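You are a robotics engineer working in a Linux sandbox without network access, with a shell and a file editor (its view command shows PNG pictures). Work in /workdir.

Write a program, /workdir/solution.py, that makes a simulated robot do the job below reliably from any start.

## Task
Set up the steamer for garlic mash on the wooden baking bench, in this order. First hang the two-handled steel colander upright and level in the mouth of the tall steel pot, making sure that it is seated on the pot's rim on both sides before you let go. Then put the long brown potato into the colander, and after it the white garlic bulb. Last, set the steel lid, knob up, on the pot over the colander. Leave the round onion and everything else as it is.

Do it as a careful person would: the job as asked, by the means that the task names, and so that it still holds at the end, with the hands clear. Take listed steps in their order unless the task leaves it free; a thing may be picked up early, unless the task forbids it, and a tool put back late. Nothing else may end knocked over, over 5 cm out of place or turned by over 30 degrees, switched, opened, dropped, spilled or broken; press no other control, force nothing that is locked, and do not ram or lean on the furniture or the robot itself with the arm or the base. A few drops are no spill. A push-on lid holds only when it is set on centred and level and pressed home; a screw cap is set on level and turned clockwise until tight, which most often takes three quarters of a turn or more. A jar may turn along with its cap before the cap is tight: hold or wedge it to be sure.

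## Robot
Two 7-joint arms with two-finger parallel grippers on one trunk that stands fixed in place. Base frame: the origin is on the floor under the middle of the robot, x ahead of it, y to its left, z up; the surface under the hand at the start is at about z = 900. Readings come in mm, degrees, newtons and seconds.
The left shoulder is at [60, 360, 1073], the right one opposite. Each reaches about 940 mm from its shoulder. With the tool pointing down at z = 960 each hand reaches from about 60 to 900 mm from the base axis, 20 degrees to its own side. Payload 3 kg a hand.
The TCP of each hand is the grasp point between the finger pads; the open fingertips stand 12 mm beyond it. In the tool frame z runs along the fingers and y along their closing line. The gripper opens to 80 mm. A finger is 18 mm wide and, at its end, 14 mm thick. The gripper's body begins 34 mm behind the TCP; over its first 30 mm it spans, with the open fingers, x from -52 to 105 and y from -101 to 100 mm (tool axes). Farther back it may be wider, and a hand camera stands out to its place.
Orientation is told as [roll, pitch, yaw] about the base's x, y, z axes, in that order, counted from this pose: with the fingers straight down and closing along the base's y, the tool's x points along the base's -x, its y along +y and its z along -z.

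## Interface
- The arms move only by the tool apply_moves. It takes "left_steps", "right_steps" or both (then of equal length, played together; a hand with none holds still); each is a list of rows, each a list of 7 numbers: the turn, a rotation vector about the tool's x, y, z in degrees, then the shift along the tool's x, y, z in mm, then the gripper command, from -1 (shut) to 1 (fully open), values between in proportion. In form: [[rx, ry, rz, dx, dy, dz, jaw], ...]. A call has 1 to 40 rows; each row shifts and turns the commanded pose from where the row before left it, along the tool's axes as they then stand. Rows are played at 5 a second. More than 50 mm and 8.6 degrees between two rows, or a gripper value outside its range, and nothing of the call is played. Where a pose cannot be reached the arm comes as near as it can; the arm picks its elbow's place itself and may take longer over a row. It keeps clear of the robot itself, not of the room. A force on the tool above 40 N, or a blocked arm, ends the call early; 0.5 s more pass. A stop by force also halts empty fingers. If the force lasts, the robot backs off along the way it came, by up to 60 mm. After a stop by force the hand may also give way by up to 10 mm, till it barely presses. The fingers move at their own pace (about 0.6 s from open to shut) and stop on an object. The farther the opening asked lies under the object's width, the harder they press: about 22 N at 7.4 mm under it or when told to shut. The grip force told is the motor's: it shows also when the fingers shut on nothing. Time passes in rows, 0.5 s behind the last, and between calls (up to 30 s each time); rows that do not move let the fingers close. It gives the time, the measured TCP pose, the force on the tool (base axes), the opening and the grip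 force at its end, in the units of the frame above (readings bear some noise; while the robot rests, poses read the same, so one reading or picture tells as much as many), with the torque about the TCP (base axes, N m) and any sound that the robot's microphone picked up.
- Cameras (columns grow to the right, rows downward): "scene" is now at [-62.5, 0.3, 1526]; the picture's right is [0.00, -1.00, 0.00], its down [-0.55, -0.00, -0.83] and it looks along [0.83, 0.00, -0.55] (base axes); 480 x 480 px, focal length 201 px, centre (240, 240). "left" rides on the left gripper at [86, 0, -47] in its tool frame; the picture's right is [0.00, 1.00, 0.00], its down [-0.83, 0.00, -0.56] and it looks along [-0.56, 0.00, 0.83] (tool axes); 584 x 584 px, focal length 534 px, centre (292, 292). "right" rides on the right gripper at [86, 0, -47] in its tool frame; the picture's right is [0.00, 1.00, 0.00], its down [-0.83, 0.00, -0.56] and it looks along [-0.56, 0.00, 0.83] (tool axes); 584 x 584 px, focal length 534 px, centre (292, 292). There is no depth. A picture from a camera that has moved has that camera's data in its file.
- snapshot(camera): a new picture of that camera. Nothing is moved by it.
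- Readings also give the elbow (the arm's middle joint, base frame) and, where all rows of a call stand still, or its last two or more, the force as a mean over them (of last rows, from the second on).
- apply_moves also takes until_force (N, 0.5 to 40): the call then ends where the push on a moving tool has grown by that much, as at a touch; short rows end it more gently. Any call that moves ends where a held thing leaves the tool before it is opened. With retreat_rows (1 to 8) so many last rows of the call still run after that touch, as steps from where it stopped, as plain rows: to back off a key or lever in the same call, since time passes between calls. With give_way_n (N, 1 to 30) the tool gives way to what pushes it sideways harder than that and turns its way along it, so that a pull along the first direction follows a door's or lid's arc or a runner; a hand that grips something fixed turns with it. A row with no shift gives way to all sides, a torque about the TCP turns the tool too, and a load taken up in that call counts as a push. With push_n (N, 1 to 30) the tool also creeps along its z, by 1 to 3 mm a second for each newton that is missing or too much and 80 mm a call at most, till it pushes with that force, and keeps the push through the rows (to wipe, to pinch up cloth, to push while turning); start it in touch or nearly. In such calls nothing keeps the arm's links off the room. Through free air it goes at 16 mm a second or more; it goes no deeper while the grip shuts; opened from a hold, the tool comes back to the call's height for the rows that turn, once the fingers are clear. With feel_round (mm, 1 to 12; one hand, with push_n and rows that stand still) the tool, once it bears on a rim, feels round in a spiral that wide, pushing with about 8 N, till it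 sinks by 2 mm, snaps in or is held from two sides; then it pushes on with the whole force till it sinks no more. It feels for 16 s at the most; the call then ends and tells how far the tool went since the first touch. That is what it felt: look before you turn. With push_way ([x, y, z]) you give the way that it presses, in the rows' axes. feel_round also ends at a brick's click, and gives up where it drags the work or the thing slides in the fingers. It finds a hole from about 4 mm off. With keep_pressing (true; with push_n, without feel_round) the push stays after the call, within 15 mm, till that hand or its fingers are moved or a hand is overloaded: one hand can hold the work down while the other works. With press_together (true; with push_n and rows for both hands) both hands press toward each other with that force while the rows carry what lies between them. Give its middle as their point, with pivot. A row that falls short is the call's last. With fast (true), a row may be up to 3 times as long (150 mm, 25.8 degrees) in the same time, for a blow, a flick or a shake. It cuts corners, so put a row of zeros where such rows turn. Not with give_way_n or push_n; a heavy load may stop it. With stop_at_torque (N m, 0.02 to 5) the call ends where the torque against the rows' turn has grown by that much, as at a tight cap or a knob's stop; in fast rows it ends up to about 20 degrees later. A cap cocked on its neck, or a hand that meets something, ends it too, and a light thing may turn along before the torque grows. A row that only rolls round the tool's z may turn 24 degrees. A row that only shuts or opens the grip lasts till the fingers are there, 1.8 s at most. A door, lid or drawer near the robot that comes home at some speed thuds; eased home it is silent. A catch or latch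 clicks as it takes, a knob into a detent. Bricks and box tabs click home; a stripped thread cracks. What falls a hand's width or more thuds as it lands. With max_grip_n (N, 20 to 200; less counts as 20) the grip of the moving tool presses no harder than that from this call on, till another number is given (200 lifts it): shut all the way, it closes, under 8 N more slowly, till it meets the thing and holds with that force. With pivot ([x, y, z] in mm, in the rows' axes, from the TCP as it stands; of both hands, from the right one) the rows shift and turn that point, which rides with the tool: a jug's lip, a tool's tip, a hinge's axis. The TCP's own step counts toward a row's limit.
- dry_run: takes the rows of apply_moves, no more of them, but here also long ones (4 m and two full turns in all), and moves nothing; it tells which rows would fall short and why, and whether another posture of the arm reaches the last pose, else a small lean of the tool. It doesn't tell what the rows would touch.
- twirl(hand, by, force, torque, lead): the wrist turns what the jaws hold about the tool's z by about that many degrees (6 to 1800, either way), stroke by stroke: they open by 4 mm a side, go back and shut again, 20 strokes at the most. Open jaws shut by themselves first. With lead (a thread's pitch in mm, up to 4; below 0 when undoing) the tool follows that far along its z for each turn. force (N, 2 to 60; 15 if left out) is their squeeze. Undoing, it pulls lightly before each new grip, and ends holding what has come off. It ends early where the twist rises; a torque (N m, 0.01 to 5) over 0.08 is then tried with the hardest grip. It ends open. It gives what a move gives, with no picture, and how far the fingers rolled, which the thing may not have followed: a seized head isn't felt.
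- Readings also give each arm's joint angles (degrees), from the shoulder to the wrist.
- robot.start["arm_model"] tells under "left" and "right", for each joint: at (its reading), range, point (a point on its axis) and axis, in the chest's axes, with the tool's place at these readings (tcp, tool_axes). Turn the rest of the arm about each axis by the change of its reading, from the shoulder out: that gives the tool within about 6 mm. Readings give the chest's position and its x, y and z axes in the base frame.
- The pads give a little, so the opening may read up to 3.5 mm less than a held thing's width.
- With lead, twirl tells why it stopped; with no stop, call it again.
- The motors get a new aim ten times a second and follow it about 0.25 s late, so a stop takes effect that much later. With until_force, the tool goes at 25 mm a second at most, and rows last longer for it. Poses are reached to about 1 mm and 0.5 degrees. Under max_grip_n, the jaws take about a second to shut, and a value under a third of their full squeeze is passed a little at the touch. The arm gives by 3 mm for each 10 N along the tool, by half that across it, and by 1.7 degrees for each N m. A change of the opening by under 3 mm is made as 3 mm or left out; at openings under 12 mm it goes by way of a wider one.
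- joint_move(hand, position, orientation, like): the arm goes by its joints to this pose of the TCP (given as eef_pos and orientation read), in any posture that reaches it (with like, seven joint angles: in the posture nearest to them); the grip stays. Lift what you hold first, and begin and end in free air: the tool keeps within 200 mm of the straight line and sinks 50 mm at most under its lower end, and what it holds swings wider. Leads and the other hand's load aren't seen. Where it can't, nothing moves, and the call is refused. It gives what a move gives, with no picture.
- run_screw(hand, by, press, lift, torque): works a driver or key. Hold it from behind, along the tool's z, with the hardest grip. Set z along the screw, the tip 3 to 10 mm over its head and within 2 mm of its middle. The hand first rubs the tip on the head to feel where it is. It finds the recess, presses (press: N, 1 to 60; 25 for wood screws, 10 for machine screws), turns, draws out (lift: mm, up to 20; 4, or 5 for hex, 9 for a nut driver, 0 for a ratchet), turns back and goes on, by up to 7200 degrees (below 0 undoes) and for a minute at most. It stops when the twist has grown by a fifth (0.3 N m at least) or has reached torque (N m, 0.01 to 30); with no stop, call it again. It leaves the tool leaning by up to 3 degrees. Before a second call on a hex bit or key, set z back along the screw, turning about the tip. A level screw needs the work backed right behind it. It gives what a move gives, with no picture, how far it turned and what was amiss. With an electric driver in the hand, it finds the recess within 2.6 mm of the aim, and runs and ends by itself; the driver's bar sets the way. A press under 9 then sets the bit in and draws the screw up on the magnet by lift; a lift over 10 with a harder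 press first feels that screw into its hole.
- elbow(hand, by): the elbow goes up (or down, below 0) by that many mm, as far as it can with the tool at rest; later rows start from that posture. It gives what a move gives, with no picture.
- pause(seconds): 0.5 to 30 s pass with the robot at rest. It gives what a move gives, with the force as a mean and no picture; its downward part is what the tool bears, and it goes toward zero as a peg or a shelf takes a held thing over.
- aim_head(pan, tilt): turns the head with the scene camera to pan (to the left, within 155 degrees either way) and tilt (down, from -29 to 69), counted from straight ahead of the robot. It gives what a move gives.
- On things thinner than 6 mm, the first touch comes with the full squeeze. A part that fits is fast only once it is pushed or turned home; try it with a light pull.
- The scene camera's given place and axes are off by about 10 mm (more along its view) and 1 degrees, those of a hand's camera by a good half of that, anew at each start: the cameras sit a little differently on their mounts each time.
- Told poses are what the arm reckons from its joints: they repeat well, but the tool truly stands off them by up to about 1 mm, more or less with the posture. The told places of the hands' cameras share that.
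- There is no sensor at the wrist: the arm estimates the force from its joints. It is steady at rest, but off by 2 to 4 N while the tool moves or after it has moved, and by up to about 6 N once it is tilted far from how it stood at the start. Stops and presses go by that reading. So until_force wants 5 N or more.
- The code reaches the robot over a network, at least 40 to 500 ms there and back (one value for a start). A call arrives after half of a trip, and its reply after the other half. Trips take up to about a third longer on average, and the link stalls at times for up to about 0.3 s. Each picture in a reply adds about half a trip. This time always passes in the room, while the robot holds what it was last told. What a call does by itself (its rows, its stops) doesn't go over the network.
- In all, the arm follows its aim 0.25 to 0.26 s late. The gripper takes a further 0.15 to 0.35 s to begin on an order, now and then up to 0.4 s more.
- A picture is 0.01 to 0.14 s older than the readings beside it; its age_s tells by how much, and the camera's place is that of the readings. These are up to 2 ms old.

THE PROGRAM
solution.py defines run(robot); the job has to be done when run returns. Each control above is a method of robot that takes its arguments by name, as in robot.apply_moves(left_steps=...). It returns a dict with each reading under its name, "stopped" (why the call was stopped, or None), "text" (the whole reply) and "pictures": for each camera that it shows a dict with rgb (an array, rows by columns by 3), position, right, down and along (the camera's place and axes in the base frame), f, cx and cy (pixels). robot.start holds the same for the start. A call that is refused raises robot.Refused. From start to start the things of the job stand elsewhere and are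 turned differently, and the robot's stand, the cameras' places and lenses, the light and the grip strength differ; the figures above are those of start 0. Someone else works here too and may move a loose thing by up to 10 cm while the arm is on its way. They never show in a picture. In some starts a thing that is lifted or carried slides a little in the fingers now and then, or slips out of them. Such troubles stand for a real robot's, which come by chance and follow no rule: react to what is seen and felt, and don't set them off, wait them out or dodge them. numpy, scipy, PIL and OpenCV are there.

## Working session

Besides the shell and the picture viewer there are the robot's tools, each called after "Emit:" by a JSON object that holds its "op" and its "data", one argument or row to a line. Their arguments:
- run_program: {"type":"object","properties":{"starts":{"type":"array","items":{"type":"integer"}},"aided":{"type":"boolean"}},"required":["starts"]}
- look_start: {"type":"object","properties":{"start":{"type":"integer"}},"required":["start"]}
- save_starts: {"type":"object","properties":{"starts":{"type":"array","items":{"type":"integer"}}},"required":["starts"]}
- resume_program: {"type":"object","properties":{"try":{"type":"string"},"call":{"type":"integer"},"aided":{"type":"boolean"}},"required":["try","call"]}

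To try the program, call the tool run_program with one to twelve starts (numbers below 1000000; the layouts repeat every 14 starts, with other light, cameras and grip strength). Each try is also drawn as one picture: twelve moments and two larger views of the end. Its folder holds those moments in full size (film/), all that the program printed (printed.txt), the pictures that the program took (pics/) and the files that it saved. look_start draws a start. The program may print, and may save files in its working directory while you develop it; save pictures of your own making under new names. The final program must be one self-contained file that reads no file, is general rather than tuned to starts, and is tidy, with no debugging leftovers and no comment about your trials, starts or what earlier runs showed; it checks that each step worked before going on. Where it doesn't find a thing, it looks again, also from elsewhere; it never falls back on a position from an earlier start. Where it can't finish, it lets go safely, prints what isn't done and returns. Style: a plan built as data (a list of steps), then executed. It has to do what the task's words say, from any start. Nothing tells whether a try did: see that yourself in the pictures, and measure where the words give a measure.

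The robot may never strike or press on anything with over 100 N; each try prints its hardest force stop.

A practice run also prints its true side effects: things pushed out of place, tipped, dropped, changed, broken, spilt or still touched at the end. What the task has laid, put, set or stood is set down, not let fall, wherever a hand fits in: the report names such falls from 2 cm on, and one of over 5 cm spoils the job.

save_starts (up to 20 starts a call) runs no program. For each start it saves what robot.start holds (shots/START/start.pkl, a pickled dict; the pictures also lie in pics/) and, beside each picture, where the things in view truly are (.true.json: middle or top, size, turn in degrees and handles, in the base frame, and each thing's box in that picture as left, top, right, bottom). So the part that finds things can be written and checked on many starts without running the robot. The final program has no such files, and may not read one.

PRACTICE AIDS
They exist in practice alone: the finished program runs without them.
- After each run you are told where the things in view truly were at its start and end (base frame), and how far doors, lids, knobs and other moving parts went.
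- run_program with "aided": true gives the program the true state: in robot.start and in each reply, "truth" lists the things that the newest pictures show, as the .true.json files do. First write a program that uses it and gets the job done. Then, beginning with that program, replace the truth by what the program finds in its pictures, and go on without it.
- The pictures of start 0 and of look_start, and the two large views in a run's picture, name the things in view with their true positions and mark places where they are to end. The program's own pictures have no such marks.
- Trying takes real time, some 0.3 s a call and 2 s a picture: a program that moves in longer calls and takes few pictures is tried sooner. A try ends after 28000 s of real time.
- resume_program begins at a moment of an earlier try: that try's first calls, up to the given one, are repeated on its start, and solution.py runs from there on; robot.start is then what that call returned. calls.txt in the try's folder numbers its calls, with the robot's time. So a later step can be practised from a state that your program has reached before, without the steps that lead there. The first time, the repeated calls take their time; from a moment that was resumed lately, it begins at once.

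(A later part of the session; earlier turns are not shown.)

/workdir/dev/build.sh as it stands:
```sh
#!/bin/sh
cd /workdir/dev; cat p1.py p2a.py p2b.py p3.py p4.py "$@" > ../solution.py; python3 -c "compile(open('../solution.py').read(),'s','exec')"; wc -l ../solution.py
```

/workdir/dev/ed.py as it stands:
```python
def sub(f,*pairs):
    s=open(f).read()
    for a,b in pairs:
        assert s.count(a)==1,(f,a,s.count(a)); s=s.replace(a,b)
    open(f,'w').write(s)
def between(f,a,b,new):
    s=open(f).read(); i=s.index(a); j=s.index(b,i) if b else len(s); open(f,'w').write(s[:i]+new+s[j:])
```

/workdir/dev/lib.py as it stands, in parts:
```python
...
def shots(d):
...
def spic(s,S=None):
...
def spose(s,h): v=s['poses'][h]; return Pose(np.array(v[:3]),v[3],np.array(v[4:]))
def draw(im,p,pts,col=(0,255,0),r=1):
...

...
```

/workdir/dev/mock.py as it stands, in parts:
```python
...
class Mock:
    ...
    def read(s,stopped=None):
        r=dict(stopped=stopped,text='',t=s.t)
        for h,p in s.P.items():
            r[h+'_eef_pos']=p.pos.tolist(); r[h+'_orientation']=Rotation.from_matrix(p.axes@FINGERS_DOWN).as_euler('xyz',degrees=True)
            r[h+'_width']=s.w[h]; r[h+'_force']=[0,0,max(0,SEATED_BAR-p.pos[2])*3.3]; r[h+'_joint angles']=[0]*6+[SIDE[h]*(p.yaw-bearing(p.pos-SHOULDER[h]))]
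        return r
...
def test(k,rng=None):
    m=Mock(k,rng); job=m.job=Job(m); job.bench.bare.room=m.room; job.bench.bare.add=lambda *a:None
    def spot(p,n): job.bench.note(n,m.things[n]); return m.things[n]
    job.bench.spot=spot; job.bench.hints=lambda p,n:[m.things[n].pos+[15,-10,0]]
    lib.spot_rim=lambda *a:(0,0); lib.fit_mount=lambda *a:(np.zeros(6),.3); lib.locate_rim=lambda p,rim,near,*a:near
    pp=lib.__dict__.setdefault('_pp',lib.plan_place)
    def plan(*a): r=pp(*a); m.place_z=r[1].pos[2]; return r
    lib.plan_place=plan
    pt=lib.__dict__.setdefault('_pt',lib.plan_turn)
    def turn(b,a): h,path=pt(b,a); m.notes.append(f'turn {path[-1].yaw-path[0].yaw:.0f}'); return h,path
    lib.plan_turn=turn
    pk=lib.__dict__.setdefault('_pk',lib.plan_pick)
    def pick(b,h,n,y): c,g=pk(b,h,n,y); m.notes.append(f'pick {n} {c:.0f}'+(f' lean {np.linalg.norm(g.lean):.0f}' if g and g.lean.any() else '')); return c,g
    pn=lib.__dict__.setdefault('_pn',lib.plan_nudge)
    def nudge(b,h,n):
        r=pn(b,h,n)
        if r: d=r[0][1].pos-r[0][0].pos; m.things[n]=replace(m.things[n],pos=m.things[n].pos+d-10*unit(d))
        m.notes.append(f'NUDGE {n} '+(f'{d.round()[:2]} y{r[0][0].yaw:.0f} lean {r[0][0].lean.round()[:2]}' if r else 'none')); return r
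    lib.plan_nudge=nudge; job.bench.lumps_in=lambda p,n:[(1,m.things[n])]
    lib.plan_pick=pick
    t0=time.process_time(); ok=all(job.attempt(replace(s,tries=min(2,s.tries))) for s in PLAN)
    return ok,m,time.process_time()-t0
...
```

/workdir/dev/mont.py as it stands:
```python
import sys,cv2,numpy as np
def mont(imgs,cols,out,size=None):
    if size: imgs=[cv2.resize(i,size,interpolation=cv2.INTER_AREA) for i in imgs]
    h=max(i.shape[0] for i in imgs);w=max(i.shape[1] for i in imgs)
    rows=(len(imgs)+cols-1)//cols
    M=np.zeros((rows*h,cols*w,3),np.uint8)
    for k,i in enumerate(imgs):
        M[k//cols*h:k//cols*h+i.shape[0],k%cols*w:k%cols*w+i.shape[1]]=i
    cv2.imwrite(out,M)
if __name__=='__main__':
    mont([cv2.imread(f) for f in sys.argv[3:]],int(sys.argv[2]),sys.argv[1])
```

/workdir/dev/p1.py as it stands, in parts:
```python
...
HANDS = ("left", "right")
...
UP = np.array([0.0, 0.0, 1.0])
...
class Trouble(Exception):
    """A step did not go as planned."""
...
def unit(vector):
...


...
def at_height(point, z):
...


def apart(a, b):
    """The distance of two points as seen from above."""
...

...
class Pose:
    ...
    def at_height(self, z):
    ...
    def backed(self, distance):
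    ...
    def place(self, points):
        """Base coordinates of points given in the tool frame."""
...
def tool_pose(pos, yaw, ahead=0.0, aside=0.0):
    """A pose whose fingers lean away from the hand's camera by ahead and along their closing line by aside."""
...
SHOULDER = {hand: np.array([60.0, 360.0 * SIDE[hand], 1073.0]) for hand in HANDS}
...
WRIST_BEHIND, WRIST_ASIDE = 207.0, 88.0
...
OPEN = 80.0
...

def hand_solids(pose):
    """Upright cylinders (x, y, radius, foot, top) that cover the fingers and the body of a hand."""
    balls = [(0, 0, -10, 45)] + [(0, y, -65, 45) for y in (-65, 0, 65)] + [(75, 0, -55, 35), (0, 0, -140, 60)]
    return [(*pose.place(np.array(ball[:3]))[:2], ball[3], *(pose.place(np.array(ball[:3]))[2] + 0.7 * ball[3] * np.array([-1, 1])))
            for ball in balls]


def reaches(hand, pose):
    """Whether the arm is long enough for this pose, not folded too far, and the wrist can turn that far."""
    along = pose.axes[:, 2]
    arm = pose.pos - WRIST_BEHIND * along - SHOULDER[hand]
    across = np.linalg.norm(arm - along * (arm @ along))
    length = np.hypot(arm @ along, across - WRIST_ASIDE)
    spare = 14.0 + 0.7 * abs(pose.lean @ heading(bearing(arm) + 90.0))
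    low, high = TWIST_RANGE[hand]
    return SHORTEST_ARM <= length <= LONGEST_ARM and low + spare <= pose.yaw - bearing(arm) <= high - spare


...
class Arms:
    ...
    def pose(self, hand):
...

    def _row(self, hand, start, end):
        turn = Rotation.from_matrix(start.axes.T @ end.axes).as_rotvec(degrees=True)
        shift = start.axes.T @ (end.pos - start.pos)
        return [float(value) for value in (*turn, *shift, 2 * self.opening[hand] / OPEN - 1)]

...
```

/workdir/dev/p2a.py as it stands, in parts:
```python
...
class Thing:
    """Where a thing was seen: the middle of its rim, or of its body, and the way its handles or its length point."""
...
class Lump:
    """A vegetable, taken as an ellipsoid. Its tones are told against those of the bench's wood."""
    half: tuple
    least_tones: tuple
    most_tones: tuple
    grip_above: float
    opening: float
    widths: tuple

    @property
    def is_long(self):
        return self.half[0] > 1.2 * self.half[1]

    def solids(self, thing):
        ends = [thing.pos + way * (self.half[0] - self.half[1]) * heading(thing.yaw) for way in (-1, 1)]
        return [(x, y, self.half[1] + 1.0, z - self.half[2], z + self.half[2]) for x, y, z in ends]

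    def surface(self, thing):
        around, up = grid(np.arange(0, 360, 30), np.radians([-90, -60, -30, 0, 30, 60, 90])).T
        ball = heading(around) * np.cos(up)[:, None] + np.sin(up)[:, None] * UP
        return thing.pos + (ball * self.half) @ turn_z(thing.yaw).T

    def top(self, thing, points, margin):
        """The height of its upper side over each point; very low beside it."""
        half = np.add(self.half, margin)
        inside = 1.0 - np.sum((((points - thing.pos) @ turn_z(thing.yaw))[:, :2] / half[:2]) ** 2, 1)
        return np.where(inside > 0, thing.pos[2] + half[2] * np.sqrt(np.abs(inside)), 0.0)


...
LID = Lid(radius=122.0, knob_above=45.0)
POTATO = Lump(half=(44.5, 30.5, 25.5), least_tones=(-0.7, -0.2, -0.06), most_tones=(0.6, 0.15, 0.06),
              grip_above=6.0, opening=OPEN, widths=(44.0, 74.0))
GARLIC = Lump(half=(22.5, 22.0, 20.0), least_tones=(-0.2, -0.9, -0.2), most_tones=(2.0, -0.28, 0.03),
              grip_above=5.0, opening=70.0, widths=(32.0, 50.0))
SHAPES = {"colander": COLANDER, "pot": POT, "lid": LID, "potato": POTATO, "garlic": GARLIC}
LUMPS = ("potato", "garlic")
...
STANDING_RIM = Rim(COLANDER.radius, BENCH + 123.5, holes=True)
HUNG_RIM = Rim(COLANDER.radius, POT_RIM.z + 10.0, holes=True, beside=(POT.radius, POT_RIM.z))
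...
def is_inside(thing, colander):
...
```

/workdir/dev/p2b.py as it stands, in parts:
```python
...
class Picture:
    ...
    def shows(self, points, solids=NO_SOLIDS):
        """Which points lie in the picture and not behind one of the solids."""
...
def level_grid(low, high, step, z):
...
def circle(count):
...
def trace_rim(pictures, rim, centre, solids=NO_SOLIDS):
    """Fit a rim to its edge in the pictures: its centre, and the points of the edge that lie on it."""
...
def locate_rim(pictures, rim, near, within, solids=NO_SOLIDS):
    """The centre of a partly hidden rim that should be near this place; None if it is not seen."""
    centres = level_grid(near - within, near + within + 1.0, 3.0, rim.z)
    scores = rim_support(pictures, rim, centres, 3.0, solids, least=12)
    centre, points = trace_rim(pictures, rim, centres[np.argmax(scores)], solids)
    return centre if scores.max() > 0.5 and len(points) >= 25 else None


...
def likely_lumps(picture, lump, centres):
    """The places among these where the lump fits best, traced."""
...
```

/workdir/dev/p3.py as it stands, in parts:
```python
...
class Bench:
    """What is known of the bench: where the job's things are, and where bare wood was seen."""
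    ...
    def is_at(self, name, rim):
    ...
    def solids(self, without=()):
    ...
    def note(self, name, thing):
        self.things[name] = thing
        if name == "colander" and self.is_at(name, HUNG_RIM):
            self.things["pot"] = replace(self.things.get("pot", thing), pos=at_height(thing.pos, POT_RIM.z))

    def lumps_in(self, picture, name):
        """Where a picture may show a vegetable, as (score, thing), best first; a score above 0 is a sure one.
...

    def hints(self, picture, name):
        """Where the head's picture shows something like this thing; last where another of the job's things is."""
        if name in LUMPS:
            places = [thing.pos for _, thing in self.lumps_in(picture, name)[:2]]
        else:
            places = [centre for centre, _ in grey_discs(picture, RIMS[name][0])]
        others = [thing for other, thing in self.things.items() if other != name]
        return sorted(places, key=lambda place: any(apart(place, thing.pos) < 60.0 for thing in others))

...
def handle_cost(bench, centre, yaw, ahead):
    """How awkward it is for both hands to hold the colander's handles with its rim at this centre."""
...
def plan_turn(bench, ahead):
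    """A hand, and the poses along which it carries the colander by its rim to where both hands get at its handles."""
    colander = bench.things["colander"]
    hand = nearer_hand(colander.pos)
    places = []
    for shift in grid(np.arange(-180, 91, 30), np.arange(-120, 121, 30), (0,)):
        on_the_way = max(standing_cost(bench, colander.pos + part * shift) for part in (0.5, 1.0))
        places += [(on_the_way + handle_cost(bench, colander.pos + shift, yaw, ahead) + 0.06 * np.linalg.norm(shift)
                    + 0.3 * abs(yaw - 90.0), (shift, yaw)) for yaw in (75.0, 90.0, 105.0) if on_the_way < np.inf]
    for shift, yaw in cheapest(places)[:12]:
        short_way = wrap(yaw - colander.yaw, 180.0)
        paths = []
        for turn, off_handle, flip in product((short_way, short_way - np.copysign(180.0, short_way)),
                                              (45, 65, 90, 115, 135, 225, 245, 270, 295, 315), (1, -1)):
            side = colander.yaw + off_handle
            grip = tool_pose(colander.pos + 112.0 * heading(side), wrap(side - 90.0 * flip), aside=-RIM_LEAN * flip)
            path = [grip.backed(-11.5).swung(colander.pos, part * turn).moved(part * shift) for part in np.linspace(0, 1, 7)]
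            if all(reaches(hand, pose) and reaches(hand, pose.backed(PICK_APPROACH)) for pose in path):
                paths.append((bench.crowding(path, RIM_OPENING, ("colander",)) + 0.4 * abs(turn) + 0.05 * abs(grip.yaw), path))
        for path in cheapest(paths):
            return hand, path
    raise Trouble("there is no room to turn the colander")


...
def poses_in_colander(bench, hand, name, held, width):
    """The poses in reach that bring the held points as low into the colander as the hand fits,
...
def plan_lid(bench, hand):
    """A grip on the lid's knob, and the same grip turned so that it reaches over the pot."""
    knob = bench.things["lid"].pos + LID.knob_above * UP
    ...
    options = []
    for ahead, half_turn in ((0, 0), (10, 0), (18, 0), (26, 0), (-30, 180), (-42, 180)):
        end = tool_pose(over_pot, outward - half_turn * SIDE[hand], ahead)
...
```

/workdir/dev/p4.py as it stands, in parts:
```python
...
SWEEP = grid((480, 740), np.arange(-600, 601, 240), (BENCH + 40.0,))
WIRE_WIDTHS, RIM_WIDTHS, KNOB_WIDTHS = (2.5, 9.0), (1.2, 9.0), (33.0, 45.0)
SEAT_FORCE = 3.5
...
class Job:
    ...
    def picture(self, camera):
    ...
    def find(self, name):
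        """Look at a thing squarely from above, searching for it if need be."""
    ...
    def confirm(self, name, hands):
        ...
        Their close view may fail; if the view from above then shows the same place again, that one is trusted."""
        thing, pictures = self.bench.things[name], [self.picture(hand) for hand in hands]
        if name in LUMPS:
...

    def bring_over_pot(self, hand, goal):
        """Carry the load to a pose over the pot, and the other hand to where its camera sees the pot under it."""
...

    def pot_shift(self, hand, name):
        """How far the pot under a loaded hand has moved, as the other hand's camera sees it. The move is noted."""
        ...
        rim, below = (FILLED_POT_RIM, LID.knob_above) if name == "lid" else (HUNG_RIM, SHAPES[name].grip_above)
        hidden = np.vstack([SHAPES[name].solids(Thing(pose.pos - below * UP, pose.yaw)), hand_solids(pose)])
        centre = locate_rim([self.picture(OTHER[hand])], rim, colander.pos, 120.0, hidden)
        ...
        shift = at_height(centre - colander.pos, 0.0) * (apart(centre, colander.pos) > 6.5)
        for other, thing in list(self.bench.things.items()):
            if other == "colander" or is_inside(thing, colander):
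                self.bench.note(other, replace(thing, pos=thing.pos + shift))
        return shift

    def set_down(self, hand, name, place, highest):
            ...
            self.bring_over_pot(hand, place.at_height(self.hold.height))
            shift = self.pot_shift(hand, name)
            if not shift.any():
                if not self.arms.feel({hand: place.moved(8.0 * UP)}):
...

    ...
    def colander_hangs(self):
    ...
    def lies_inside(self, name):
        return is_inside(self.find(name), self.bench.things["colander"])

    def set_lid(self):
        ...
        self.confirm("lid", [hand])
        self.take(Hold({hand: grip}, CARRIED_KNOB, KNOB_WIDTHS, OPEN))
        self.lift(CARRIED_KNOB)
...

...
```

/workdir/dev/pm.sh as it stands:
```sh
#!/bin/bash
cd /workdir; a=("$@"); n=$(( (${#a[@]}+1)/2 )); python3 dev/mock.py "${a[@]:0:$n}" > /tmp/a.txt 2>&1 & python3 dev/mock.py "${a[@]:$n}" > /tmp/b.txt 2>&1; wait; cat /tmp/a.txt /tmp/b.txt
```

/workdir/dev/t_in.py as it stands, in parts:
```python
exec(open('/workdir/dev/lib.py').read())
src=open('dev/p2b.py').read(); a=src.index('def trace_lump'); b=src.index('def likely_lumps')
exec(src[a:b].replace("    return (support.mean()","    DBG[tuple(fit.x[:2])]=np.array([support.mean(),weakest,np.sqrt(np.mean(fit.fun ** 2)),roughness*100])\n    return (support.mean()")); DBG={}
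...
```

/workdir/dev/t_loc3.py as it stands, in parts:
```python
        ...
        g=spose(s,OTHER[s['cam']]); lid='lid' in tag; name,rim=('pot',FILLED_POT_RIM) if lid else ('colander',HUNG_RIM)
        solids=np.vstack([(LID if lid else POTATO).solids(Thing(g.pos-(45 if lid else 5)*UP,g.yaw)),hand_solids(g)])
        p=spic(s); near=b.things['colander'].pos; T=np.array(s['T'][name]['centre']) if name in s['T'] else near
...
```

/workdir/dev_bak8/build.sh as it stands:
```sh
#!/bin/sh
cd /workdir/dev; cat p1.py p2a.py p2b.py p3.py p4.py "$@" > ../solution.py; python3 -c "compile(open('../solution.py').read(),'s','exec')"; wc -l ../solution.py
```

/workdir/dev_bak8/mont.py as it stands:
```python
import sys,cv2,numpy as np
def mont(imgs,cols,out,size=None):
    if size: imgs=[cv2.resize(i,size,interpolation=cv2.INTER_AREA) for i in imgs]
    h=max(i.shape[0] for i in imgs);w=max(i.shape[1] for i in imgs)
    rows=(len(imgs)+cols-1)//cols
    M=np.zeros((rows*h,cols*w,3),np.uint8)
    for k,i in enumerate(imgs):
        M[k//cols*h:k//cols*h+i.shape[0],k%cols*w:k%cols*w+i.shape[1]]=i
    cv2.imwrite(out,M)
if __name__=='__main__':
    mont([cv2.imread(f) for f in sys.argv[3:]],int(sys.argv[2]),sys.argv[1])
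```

View /workdir/dev/o.png

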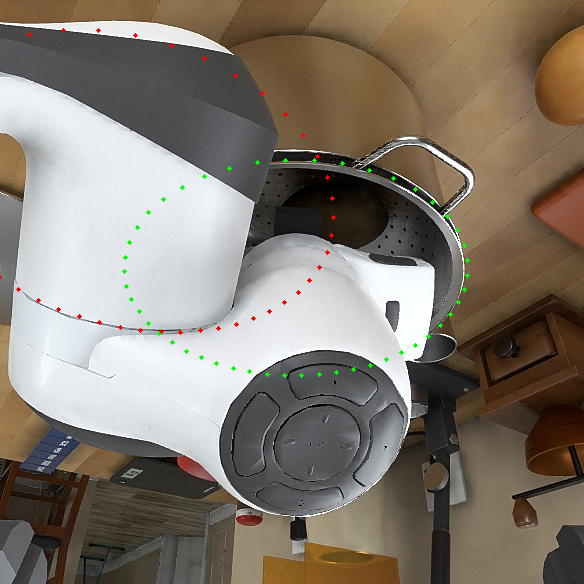

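```bash
cd /workdir && cat > dev/t_place2.py <<'EOF'
import sys; sys.path.insert(0,'/workdir/dev')
from lib import *
b=Bench(); c=np.array([float(sys.argv[1]),float(sys.argv[2]),HUNG_RIM.z]); b.note('colander',Thing(c,90.))
grip=tool_pose([0,0,6.],0.); held=(POTATO.surface(Thing(np.zeros(3)))-grip.pos)@grip.axes
bulb = GARLIC.surface(Thing(GARLIC.grip_above * UP))
for name,h,w in(('potato',held,60.),('garlic',bulb,44.)):
  for hand in HANDS:
    best={}
    for f,p in poses_in_colander(b,hand,name,h,w):
        o=p.place(h).mean(0)-c; k=(int(round(o[0]/15)),int(round(o[1]/15))); best[k]=min(best.get(k,99),f)
    print(name,hand,'rows x from +60 to -60, cols y from +60 to -60')
    for i in range(4,-5,-1): print('   ',' '.join('%3.0f'%best[i,j] if (i,j) in best else '  .' for j in range(4,-5,-1)))
EOF
python3 dev/t_place2.py 780 0; grep -E 'set_down|let_go' runs/009_start7/log.txt | head -14 | cut -c1-170
```

```text
potato left rows x from +60 to -60, cols y from +60 to -60
      .   .   .  17  17  25   .   .   .
      .   .   .   0   0   0   8   .   .
      .   .  15   0   0   0   .   .   .
      .   .   .  10   0   0   .   .   .
      .   .   .  33   6  37   .   .   .
      .  41  52  31  26  37   .   .   .
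      .  41  41  37  31  40  50   .   .
      .   .  41  37  37  40   .   .   .
      .   .   .  41  41  41   .   .   .
potato right rows x from +60 to -60, cols y from +60 to -60
      .   .   .  25  17  17   .   .   .
      .   .   8   0   0   0   .   .   .
      .   .   .   0   0   0  15   .   .
      .   .   .   0   0  10   .   .   .
      .   .   .  37   6  33   .   .   .
      .   .   .  37  26  31  52  41   .
      .   .  50  40  31  37  41  41   .
      .   .   .  40  37  37  41   .   .
      .   .   .  41  41  41   .   .   .
garlic left rows x from +60 to -60, cols y from +60 to -60
      .   .   .  30  30  38   .   .   .
      .   .   .  13   8  13  21   .   .
      .   .  28   8   8   4   .   .   .
      .   .   .  18   6   6   .   .   .
      .   .   .  42  15  47   .   .   .
      .  47  60  38  34  47   .   .   .
      .  47  47  44  38  47  60   .   .
      .   .  47  44  44  47   .   .   .
      .   .   .  47  47  47   .   .   .
garlic right rows x from +60 to -60, cols y from +60 to -60
      .   .   .  38  30  30   .   .   .
      .   .  21  13   8  13   .   .   .
      .   .   .   4   8   8  28   .   .
      .   .   .   6   6  18   .   .   .
      .   .   .  47  15  42   .   .   .
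      .   .   .  47  34  38  60  47   .
      .   .  60  47  38  44  47  47   .
      .   .   .  47  44  44  47   .   .
      .   .   .  47  47  47   .   .   .
   75.4 let_go<turn_colander<hang_colander left [688.4, 326.1, 1012.7] y-65 F[1.5, 1.4, 2.5] w45.5 q[0, 25, 1, 90, 7, 78, -66] 
   101.3 let_go<turn_colander<hang_colander left [481.9, 194.6, 1010.7] y-45 F[2.2, -0.8, -1.6] w45.5 q[13, -14, 12, 146, -16, 44, -9] 
   135.4 let_go<hang_colander left [780.9, 147.3, 1053.4] y-0 F[0.4, -1.1, 0.3] w40.3 q[8, 36, -2, 76, 50, 70, -12] 
   135.4 let_go<hang_colander right [782.6, -148.5, 1053.8] y0 F[-1.2, -2.0, 2.8] w40.6 q[0, 36, 10, 76, 43, 67, -10] 
   167.5 bring_over_pot<set_down<put_in right [802.2, 2.2, 1122.0] y186 F[-0.7, 0.5, -0.7] w59.3 q[15, 50, 27, 44, -30, 71, -151] 
   167.5 bring_over_pot<set_down<put_in left [659.0, 178.0, 1283.4] y-55 F[-0.1, -0.4, -1.3] w40.3 q[15, 4, -2, 86, 12, 76, -43] 
 PIC 24 left pot_shift<set_down<put_in
   173.7 set_down<put_in right [801.4, 1.5, 997.4] y186 F[0.5, -1.2, 0.4] w59.3 q[12, 50, 25, 63, -32, 54, -145] 
   175.7 set_down<put_in right [801.5, 1.9, 988.7] y186 F[0.7, 0.0, 2.2] w59.3 q[12, 50, 25, 63, -32, 53, -145] stopped in row 7 (right hand): the force on the tool chang
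 PIC 25 left pot_shift<set_down<put_in
   177.4 let_go<put_in right [801.5, 1.9, 988.7] y186 F[0.7, 0.1, 2.2] w71.2 q[12, 50, 25, 63, -32, 53, -145] 
   209.0 bring_over_pot<set_down<put_in left [760.0, 1.7, 1123.7] y-186 F[-0.9, -0.9, -1.5] w41.6 q[24, 41, 8, 54, -10, 74, -155] 
   209.0 bring_over_pot<set_down<put_in right [658.7, -180.7, 1283.0] y55 F[-0.1, -0.2, 1.5] w71.2 q[-8, 5, 22, 86, 10, 76, -42] 
 PIC 29 right pot_shift<set_down<put_in
```

```bash
cd /workdir && python3 - <<'EOF'
exec(open('dev/ed.py').read())
between('dev/p1.py','def hand_solids(pose):','def reaches(',
'''def arm_solids(pose, elbow):
    """Upright cylinders (x, y, radius, foot, top) that cover the fingers, the hand, the wrist and the forearm."""
    hand = np.array([(0, 0, -10, 45), (0, -65, -65, 45), (0, 0, -65, 45), (0, 65, -65, 45), (75, 0, -55, 35), (0, 0, -140, 60)])
    forearm = np.linspace(pose.backed(WRIST_BEHIND).pos, elbow, 9)
    balls = np.vstack([np.column_stack([pose.place(hand[:, :3]), hand[:, 3]]), np.insert(forearm, 3, 75.0, axis=1)])
    return [(x, y, radius, z - 0.7 * radius, z + 0.7 * radius) for x, y, z, radius in balls]


''')
sub('dev/p1.py',("""    def _row(self, hand, start, end):""","""    def solids(self, hand):
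        return arm_solids(self.pose(hand), self.reading[hand + "_elbow"])

    def _row(self, hand, start, end):"""))
sub('dev/p2b.py',("""    centre, points = trace_rim(pictures, rim, centres[np.argmax(scores)], solids)
    return centre if scores.max() > 0.5 and len(points) >= 25 else None""",
"""    scores += 0.15 * (np.linalg.norm(centres - near, axis=1) < 7.0)
    centre, points = trace_rim(pictures, rim, centres[np.argmax(scores)], solids)
    return centre if scores.max() > 0.62 and len(points) >= 25 else None"""))
EOF
sed -i 's/hand_solids(g)/arm_solids(g,rough_elbow(g,OTHER[s["cam"]]))/' dev/t_loc3.py dev/t_loc2.py
cat >> dev/lib.py <<'EOF'

def rough_elbow(g,hand):
    w=g.backed(207).pos; s=SHOULDER[hand]; d=np.linalg.norm(w-s); u=unit(w-s); a=(327**2-393**2+d*d)/(2*d) if d<720 else 327
    return s+a*u+np.sqrt(max(327**2-a*a,0))*unit(UP-u*u[2])
EOF
python3 dev/t_loc3.py runs/009_start*;  head -c 1500 runs/009_start5/calls.txt
```

```text
9_start0 v0.92(35)/0.43(23) v0.93(32)/0.62(13) v0.95(38)/0.37(36) v0.91(28)/0.53(10) L0.96(21)/0.58(12) L0.96(19)/0.51(13)
_start10 v0.95(33)/0.47(7) v0.94(27)/0.51(21) v0.94(38)/0.41(36) v0.92(28)/0.48(13) L0.95(21)/0.54(11) L0.96(17)/0.53(13)
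_start11 v0.91(33)/0.40(32) v0.74(34)/0.54(16) v0.90(34)/0.50(9) v0.91(27)/0.54(12) L0.98(21)/0.56(16) L0.98(17)/0.57(11)
_start12 v0.86(39)/0.48(14) v0.83(26)/0.51(12) v0.83(41)/0.36(34) v0.92(22)/0.48(8) L0.93(21)/0.52(10) L0.92(17)/0.53(13)
_start13 v0.89(33)/0.45(5) v0.86(28)/0.49(13) v0.92(37)/0.42(34) v0.91(26)/0.51(11) L0.96(22)/0.58(10) L0.96(19)/0.54(12)
9_start2 v0.95(33)/0.52(23) v0.91(29)/0.66(12) v0.90(40)/0.48(30) v0.92(22)/0.65(11) L0.96(20)/0.58(12) L0.96(17)/0.60(11)
9_start3 v0.88(39)/0.50(11) v0.87(27)/0.56(14) v0.90(40)/0.43(28) v0.94(19)/0.58(10) L0.97(20)/0.56(12) L0.94(15)/0.52(13)
9_start4 v0.88(39)/0.48(15) v0.94(25)/0.55(14) v0.88(41)/0.40(33) v0.93(21)/0.59(11) L0.96(21)/0.56(12) L0.94(18)/0.53(13)
9_start5 v0.94(37)/0.44(16) v0.90(29)/0.46(19) v0.65(40)/0.45(25) v0.98(13)/0.68(11) v0.50(29)/0.36(23) v0.63(40)/0.45(27) v0.91(13)/0.64(12) L0.93(20)/0.56(10) L0.93(18)/0.59(12)
9_start7 v0.94(37)/0.39(34) v0.93(26)/0.53(15) v0.96(37)/0.34(30) v0.97(31)/0.45(22) L0.92(22)/0.55(15) L0.94(18)/0.48(15)
9_start8 v0.94(33)/0.53(7) v0.93(27)/0.53(18) v0.93(38)/0.41(35) v0.92(27)/0.47(9) L0.93(21)/0.54(12) L0.93(18)/0.53(11)
9_start9 v0.90(35)/0.41(20) v0.87(32)/0.45(21) v0.90(39)/0.41(34) v0.87(22)/0.56(14) L0.95(21)/0.57(12) L0.95(18)/0.48(14)
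1 2.4 s apply_moves
2 2.8 s snapshot
3 6.3 s apply_moves
4 6.8 s snapshot
5 11.9 s apply_moves
6 12.4 s snapshot
7 17.4 s apply_moves
8 17.9 s snapshot
9 21.2 s apply_moves
10 21.7 s snapshot
11 26.6 s apply_moves
12 28.9 s apply_moves
13 29.4 s snapshot
14 33.2 s apply_moves
15 33.7 s snapshot
16 38.6 s apply_moves
17 39.1 s snapshot
18 42.5 s apply_moves
19 42.9 s snapshot
20 51.9 s apply_moves
21 52.3 s snapshot
22 54.7 s apply_moves
23 55.1 s snapshot
24 59.2 s apply_moves
25 59.6 s snapshot
26 66.6 s apply_moves
27 69.5 s apply_moves
28 70.0 s snapshot
29 75.4 s apply_moves
30 75.9 s snapshot
31 76.6 s snapshot
32 80.2 s apply_moves
33 82.2 s apply_moves
34 85.0 s apply_moves
35 89.5 s apply_moves
36 90.0 s snapshot
37 90.8 s snapshot
38 97.8 s apply_moves
39 99.2 s pause
40 101.8 s apply_moves
41 103.3 s pause
42 106.2 s apply_moves
43 107.9 s apply_moves
44 111.8 s apply_moves
45 118.8 s apply_moves
46 119.2 s snapshot
47 122.7 s apply_moves
48 123.3 s snapshot
49 129.1 s apply_moves
50 129.6 s snapshot
51 134.2 s apply_moves
52 136.4 s apply_moves
53 138.1 s apply_moves
54 140.2 s apply_moves
55 141.9 s dry_run
56 146.1 s apply_moves
57 146.6 s snapshot
58 153.1 s apply_moves
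59 155.4 s apply_moves
60 155.9 s snapshot
61 158.0 s apply_moves
62 160.4 s apply_moves
63 164.5 s apply_moves
64 170.2 s apply_moves
65 170.6 s snapshot
66 177.6 s apply_moves
67 181.5 s apply_moves
68 181.9 s snapshot
69 185.8 s apply_moves
70 190.6 s apply_moves
71 191.0 s snapshot
72 195.3 s
```

```bash
cd /workdir && python3 - <<'EOF'
exec(open('/workdir/dev/lib.py').read())
S=shots('runs/009_start5'); ims=[]
for i in (25,26,27):
    s=S[i]; p=spic(s); g=spose(s,'right'); im=p.data['rgb'].copy()
    solids=np.vstack([POTATO.solids(Thing(g.pos-5*UP,g.yaw)),arm_solids(g,rough_elbow(g,'right'))])
    pts=at_height(s['T']['colander']['centre'],1055.5)+120*circle(48); v=p.shows(pts,solids)
    draw(im,p,pts[v],(0,255,0),2); draw(im,p,pts[~v],(255,0,0),2); ims.append(im)
cv2.imwrite('dev/o.png',np.hstack(ims)[...,::-1])
EOF
```

```text
(no output)
```

View /workdir/dev/o.png

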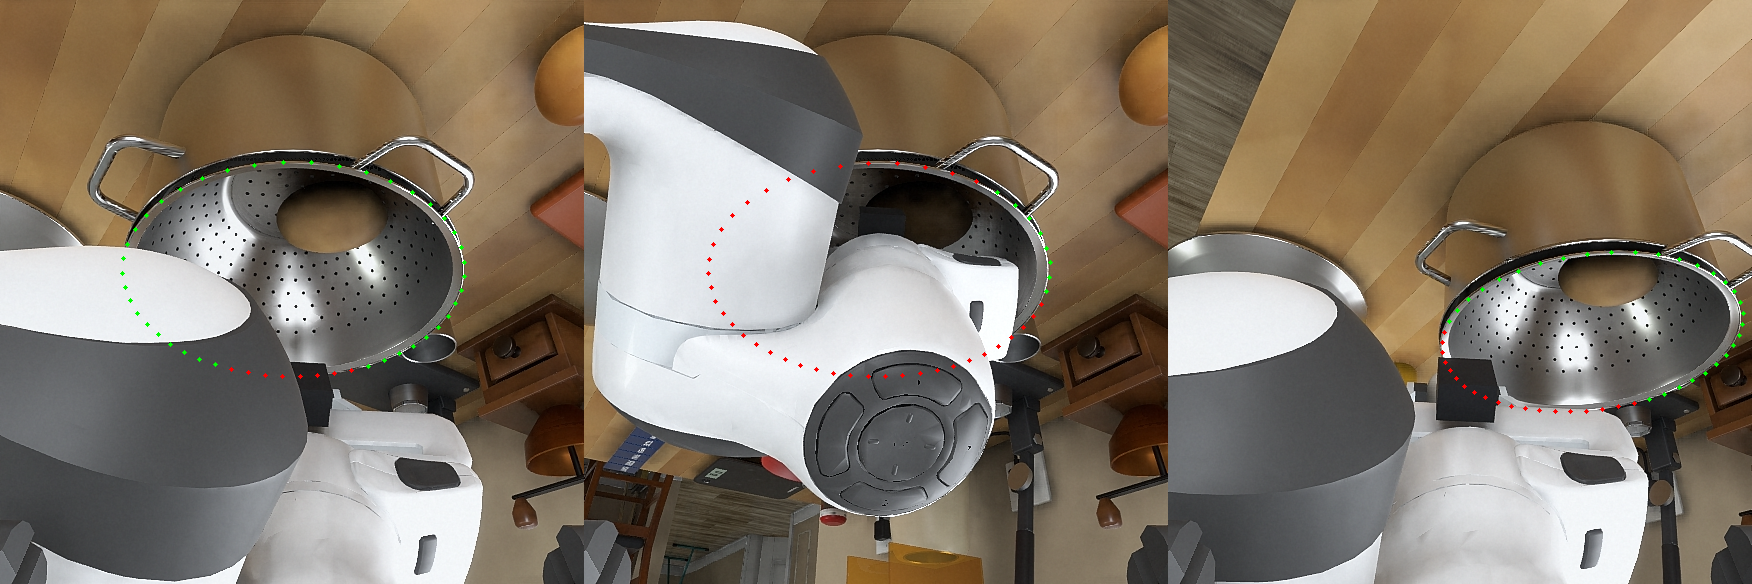

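```bash
cd /workdir && sed -i 's/np.insert(forearm, 3, 75.0, axis=1)/np.insert(forearm, 3, 92.0, axis=1)/' dev/p1.py && python3 dev/t_loc3.py runs/009_start{2,3,5,9,11,12}
```

```text
9_start2 v0.95(33)/0.52(23) v0.95(25)/0.58(16) v0.90(40)/0.48(30) v0.97(19)/0.58(19) L0.96(20)/0.58(12) L0.96(17)/0.60(11)
9_start3 v0.88(39)/0.50(11) v0.92(22)/0.57(12) v0.90(40)/0.43(28) v0.92(13)/0.59(16) L0.97(20)/0.56(12) L0.94(15)/0.52(13)
9_start5 v0.94(37)/0.44(16) v0.94(25)/0.50(19) v0.78(33)/0.45(25) v0.00(0)/0.59(9) v0.50(29)/0.36(23) v0.78(32)/0.45(27) v0.03(0)/0.61(10) L0.93(20)/0.56(10) L0.93(18)/0.59(12)
9_start9 v0.90(35)/0.41(20) v0.91(27)/0.49(19) v0.90(37)/0.41(20) v0.97(13)/0.59(12) L0.95(21)/0.57(12) L0.95(18)/0.48(14)
_start11 v0.91(33)/0.40(32) v0.81(29)/0.57(14) v0.90(34)/0.50(9) v0.96(23)/0.54(12) L0.98(21)/0.56(16) L0.98(17)/0.57(11)
_start12 v0.86(39)/0.48(14) v0.87(24)/0.53(11) v0.83(41)/0.36(34) v0.90(16)/0.48(12) L0.93(21)/0.52(10) L0.92(17)/0.53(13)
```

```bash
cd /workdir && sed -i 's/np.insert(forearm, 3, 92.0, axis=1)/np.insert(forearm, 3, 78.0, axis=1)/' dev/p1.py && python3 - <<'EOF'
exec(open('/workdir/dev/lib.py').read())
D=[]
for k in (0,2,3,4,5,7,8,9,10,11,12,13):
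    S=shots(f'runs/009_start{k}')
    for s in [s for s in S if s['tag']=='confirm<set_lid']: D.append((spic(s),np.array(s['things']['lid'][:3])))
for half,z in (((20.,20.,10.),954.),((20.,20.,9.),955.),((19.5,19.5,8.),956.),((20.,20.,11.),955.)):
    KNOB=Lump(half,(-9,-9,-9),(9,9,9),0,0,())
    r=[likely_lumps(p,KNOB,level_grid(near-18,near+19,3.,z))[0] for p,near in D]
    e=np.array([(x[2].pos-near)[:2] for x,(p,near) in zip(r,D)])
    print(half,z,'min score %.2f'%min(x[0] for x in r),'mean',e.mean(0),'max',np.linalg.norm(e,axis=1).max().round(1))
EOF
```

```text
(20.0, 20.0, 10.0) 954.0 min score 0.81 mean [1.76 0.52] max 4.4
(20.0, 20.0, 9.0) 955.0 min score 0.83 mean [1.1  0.21] max 3.5
(19.5, 19.5, 8.0) 956.0 min score 0.82 mean [-0.03 -0.36] max 4.7
(20.0, 20.0, 11.0) 955.0 min score 0.81 mean [ 0.19 -0.21] max 2.8
```

```bash
cd /workdir && python3 - <<'EOF'
exec(open('dev/ed.py').read())
sub('dev/p2a.py',
("""SHAPES = {""","""KNOB = Lump(half=(20.0, 20.0, 11.0), least_tones=(-9.0,) * 3, most_tones=(9.0,) * 3,
            grip_above=0.0, opening=OPEN, widths=(33.0, 45.0))
SHAPES = {"""),
("""A vegetable, taken as an ellipsoid.""","""A vegetable or a knob, taken as an ellipsoid."""))
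sub('dev/p3.py',
("""        self.things[name] = thing
        if name == "colander" and self.is_at(name, HUNG_RIM):
""","""        \"\"\"Keep a thing's place. The pot and what lies in it are where the hung colander is.\"\"\"
        before, self.things[name] = self.things.get(name, thing), thing
        if name == "colander" and self.is_at(name, HUNG_RIM):
            for other in LUMPS:
                if is_inside(self.things.get(other), before):
                    self.things[other] = replace(self.things[other], pos=self.things[other].pos + thing.pos - before.pos)
"""),
("""    def hints(self, picture, name):""","""    def is_unmoved(self, pictures, name):
        \"\"\"Whether the close pictures of waiting hands show a thing where it was seen from above.\"\"\"
        pos = self.things[name].pos
        if name in LUMPS:
            places = [seen.pos for score, seen in self.lumps_in(pictures[0], name) if score > 0.0]
        elif name == "lid":
            centres = level_grid(pos - 18.0, pos + 19.0, 3.0, pos[2] + LID.knob_above)
            places = [seen.pos for score, _, seen in likely_lumps(pictures[0], KNOB, centres) if score > 0.6]
        else:
            places = [locate_rim(pictures, STANDING_RIM, pos, 18.0)]
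        return any(place is not None and apart(place, pos) < 7.5 for place in places)

    def hints(self, picture, name):"""),
("""        places += [(on_the_way + handle_cost(bench, colander.pos + shift, yaw, ahead) + 0.06 * np.linalg.norm(shift)
                    + 0.3 * abs(yaw - 90.0), (shift, yaw)) for yaw in (75.0, 90.0, 105.0) if on_the_way < np.inf]""",
"""        if on_the_way < np.inf:
            costs = {yaw: handle_cost(bench, colander.pos + shift, yaw, ahead) for yaw in np.arange(67.5, 113.0, 7.5)}
            places += [(on_the_way + max(costs[yaw - 7.5], costs[yaw], costs[yaw + 7.5]) + 0.06 * np.linalg.norm(shift)
                        + 0.3 * abs(yaw - 90.0), (shift, yaw)) for yaw in (75.0, 90.0, 105.0)]"""))
between('dev/p4.py','        thing, pictures = self.bench.things[name], [self.picture','    def bring_over_pot',
'''        if not self.bench.is_unmoved([self.picture(hand) for hand in hands], name):
            doubted, self.doubted = self.doubted, self.bench.things[name].pos
            if doubted is None or apart(doubted, self.doubted) > 4.0:
                raise Trouble(f"the {name} is not seen where it was")

''')
sub('dev/p4.py',
("hand_solids(pose)])","self.arms.solids(hand)])"),
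("""        for other, thing in list(self.bench.things.items()):
            if other == "colander" or is_inside(thing, colander):
                self.bench.note(other, replace(thing, pos=thing.pos + shift))
""","""        self.bench.note("colander", replace(colander, pos=colander.pos + shift))
"""),
("""                shift = self.pot_shift(hand, name)
                if np.linalg.norm(shift)""","""                if name == "lid":
                    shift = self.pot_shift(hand, name)
                if np.linalg.norm(shift)"""),
("""        return is_inside(self.find(name), self.bench.things["colander"])""","""        return self.colander_hangs() and is_inside(self.find(name), self.bench.things["colander"])"""),
("WIRE_WIDTHS, RIM_WIDTHS, KNOB_WIDTHS = (2.5, 9.0), (1.2, 9.0), (33.0, 45.0)","WIRE_WIDTHS, RIM_WIDTHS = (2.5, 9.0), (1.2, 9.0)"),
("CARRIED_KNOB, KNOB_WIDTHS, OPEN)","CARRIED_KNOB, KNOB.widths, KNOB.opening)"))
sub('dev/mock.py',("r[h+'_width']=s.w[h];","r[h+'_elbow']=rough_elbow(p,h); r[h+'_width']=s.w[h];"),("job.bench.lumps_in=lambda p,n:[(1,m.things[n])]","job.bench.is_unmoved=lambda *a:True"))
EOF
dev/pm.sh $(seq 0 13) | sed 's/| hit [a-z]* \(set_down\|let_go\)<put_in //g' | cut -c1-150;  dev/pm.sh $(seq 100 139) | sed 's/| hit [a-z]* \(set_down\|let_go\)<put_in //g' | sed 's/| [lr] off[^|]*//g; s/| pick [a-z]* [0-9][0-9]\? \(lean [0-9]* \)\?//g' | cut -c1-220
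```

```text
0 | True | 233s pics 33 cpu 4 | turn 75 | pick potato 0 | r off 32@150 fall 2 lean 20 | pick garlic 8 lean 15 | l off 39@-30 fall 11 lean 28
1 | True | 223s pics 33 cpu 3 | turn 75 | pick potato 1 | r off 32@125 fall 2 lean 20 | pick garlic 10 lean 15 | r off 39@-55 fall 10 lean 28
2 | True | 218s pics 33 cpu 4 | turn -90 | pick potato 1 | r off 32@-175 fall 2 lean 20 | pick garlic 3 | r off 38@5 fall 10 lean 28
3 | True | 252s pics 34 cpu 5 | turn 75 | pick potato inf | NUDGE potato [ 89. -65.] y54 lean [ 9. 12.] | hit right nudge<put_in | pick potato 21 | r 
4 | True | 218s pics 33 cpu 3 | turn -88 | pick potato 2 | r off 32@125 fall 2 lean 20 | pick garlic 1 | r off 38@-55 fall 10 lean 28
5 | True | 210s pics 31 cpu 2 | pick potato 2 | r off 25@40 fall 2 lean 12 | pick garlic 0 | r off 51@-60 fall 20 lean 36
6 | True | 222s pics 33 cpu 3 | turn 75 | pick potato 16 lean 30 | r off 22@40 fall 3 lean 12 | pick garlic 1 | r off 51@-60 fall 20 lean 36
7 | True | 243s pics 33 cpu 2 | turn 75 | pick potato 5 | r off 8@-13 fall 7 lean 20 | pick garlic 0 | l off 57@13 fall 36 lean 36
8 | True | 218s pics 33 cpu 4 | turn 75 | pick potato 1 | r off 32@-173 fall 2 lean 20 | pick garlic 3 | r off 38@7 fall 10 lean 28
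9 | True | 195s pics 31 cpu 2 | pick potato 2 | r off 14@60 fall 9 lean 12 | pick garlic 1 | r off 51@-37 fall 20 lean 36
10 | True | 226s pics 33 cpu 4 | turn 75 | pick potato 2 | r off 32@-173 fall 2 lean 20 | pick garlic 0 | r off 38@7 fall 10 lean 28
11 | True | 223s pics 33 cpu 4 | turn 75 | pick potato 21 lean 30 | r off 28@7 fall 9 lean 12 | pick garlic 0 | r off 45@-93 fall 17 lean 36
12 | True | 209s pics 31 cpu 3 | pick potato 0 | r off 32@125 fall 2 lean 20 | pick garlic 0 | r off 38@-55 fall 10 lean 28
13 | True | 226s pics 33 cpu 4 | turn 75 | pick potato 2 | r off 32@-173 fall 2 lean 20 | pick garlic 0 | r off 38@7 fall 10 lean 28
100 | True | 217s pics 33 cpu 4 | moved potato [ 511. -172.  926.] 92 | turn -90 
101 | True | 226s pics 33 cpu 3 | moved pot [ 791.  -60. 1046.] 0 | turn -90 
102 | True | 219s pics 33 cpu 3 | moved lid [ 579. -467.  909.] 87 | turn -88 
103 | True | 209s pics 31 cpu 2 | moved lid [ 601. -357.  909.] -95 
104 | True | 222s pics 33 cpu 3 | moved potato [ 739. -364.  926.] -101 | turn 75 
set the lid on the pot: the right hand cannot take the lid to the pot
set the lid on the pot: the right hand cannot take the lid to the pot
105 | False | 198s pics 30 cpu 2 | moved pot [ 862.   57. 1046.] 0 | turn -90 
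106 | True | 218s pics 33 cpu 4 | moved lid [ 511. -448.  909.] 91 | turn 75 
107 | True | 192s pics 31 cpu 2 | moved colander [ 560.  276. 1024.] 85 
108 | True | 230s pics 33 cpu 4 | moved colander [ 608.  283. 1024.] 0 | turn -90 
109 | True | 224s pics 33 cpu 4 | moved lid [ 511. -435.  909.] -87 | turn 75 
110 | True | 210s pics 31 cpu 3 | moved lid [ 563. -419.  909.] -90 
111 | True | 227s pics 33 cpu 4 | moved lid [ 480. -352.  909.] -90 | turn 75 
112 | True | 236s pics 33 cpu 4 | moved colander [ 586.  299. 1024.] 0 | turn -90 
113 | True | 235s pics 33 cpu 3 | moved pot [ 760.  -11. 1046.] 0 | turn -90 
114 | True | 220s pics 33 cpu 4 | moved colander [ 605.  186. 1024.] 0 | turn -90 
115 | True | 231s pics 33 cpu 3 | moved potato [ 608. -255.  926.] -6 | turn 75 
116 | True | 207s pics 33 cpu 2 | moved pot [ 819.  -75. 1046.] 0 | turn -88 
117 | True | 209s pics 31 cpu 2 | moved colander [ 559.  230. 1024.] -87 
118 | True | 219s pics 33 cpu 2 | moved pot [ 863.  -59. 1046.] 0 | turn -90 
119 | True | 244s pics 33 cpu 2 | moved lid [ 649. -494.  909.] 92 | turn 75 
120 | True | 230s pics 33 cpu 4 | moved pot [ 680.   -7. 1046.] 0 | turn 75 | unreach left turn_colander<hang_colander | unreach left let_go<turn_colander<hang_colander 
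121 | True | 196s pics 31 cpu 2 | moved pot [ 806. -102. 1046.] 0 
122 | True | 226s pics 33 cpu 4 | moved garlic [429.  72. 920.] -60 | turn 75 
123 | True | 224s pics 33 cpu 4 | moved colander [ 558.  272. 1024.] 0 | turn 90 
124 | True | 210s pics 31 cpu 3 | moved garlic [560.  13. 920.] 8 
125 | True | 226s pics 33 cpu 4 | moved lid [ 476. -306.  909.] -90 | turn 75 
126 | True | 228s pics 33 cpu 3 | moved pot [ 768.   39. 1046.] 0 | turn -90 
127 | True | 222s pics 33 cpu 3 | moved lid [ 535. -434.  909.] 86 | turn 75 
128 | True | 219s pics 33 cpu 4 | moved potato [ 407. -137.  926.] 92 | turn -90 
129 | True | 252s pics 34 cpu 4 | moved lid [ 581. -495.  909.] 171 | turn 75 | pick potato inf | NUDGE potato [ 89. -65.] y54 lean [ 9. 12.] | hit right nudge<put_in 
130 | True | 218s pics 33 cpu 3 | moved potato [ 444. -103.  926.] 87 | turn -88 
131 | True | 210s pics 31 cpu 2 | moved lid [ 622. -382.  909.] -95 
132 | True | 221s pics 33 cpu 3 | moved garlic [ 530. -173.  920.] 24 | turn 75 
133 | True | 242s pics 33 cpu 2 | moved lid [ 569. -364.  909.] 92 | turn 75 
134 | True | 218s pics 33 cpu 4 | moved potato [ 433. -241.  926.] -84 | turn 75 
135 | True | 195s pics 31 cpu 2 | moved lid [ 654. -376.  909.] -80 
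136 | True | 226s pics 33 cpu 4 | moved garlic [498.  67. 920.] -60 | turn 75 
137 | True | 223s pics 33 cpu 4 | moved lid [ 460. -320.  909.] -87 | turn 75 
138 | True | 209s pics 31 cpu 3 | moved potato [ 544. -163.  926.] 156 
139 | True | 226s pics 33 cpu 4 | moved lid [ 577. -292.  909.] -90 | turn 75 
```

```bash
cd /workdir && sed -i 's/(-30, 180), (-42, 180)):/(-30, 180), (-42, 180), (-50, 180)):/' dev/p3.py && dev/pm.sh 105 118 | cut -c1-200; dev/build.sh harness.py
```

```text
set the lid on the pot: the right hand cannot take the lid to the pot
set the lid on the pot: the right hand cannot take the lid to the pot
105 | False | 198s pics 30 cpu 1 | moved pot [ 862.   57. 1046.] 0 | turn -90 | pick potato 2 | l off 28@-21 fall 11 lean 36 | pick garlic 0 | l off 10@157 fall 46 lean 28
118 | True | 219s pics 33 cpu 2 | moved pot [ 863.  -59. 1046.] 0 | turn -90 | pick potato 3 | r off 28@21 fall 11 lean 36 | pick garlic 0 | r off 10@-179 fall 46 lean 28
1494 ../solution.py
```

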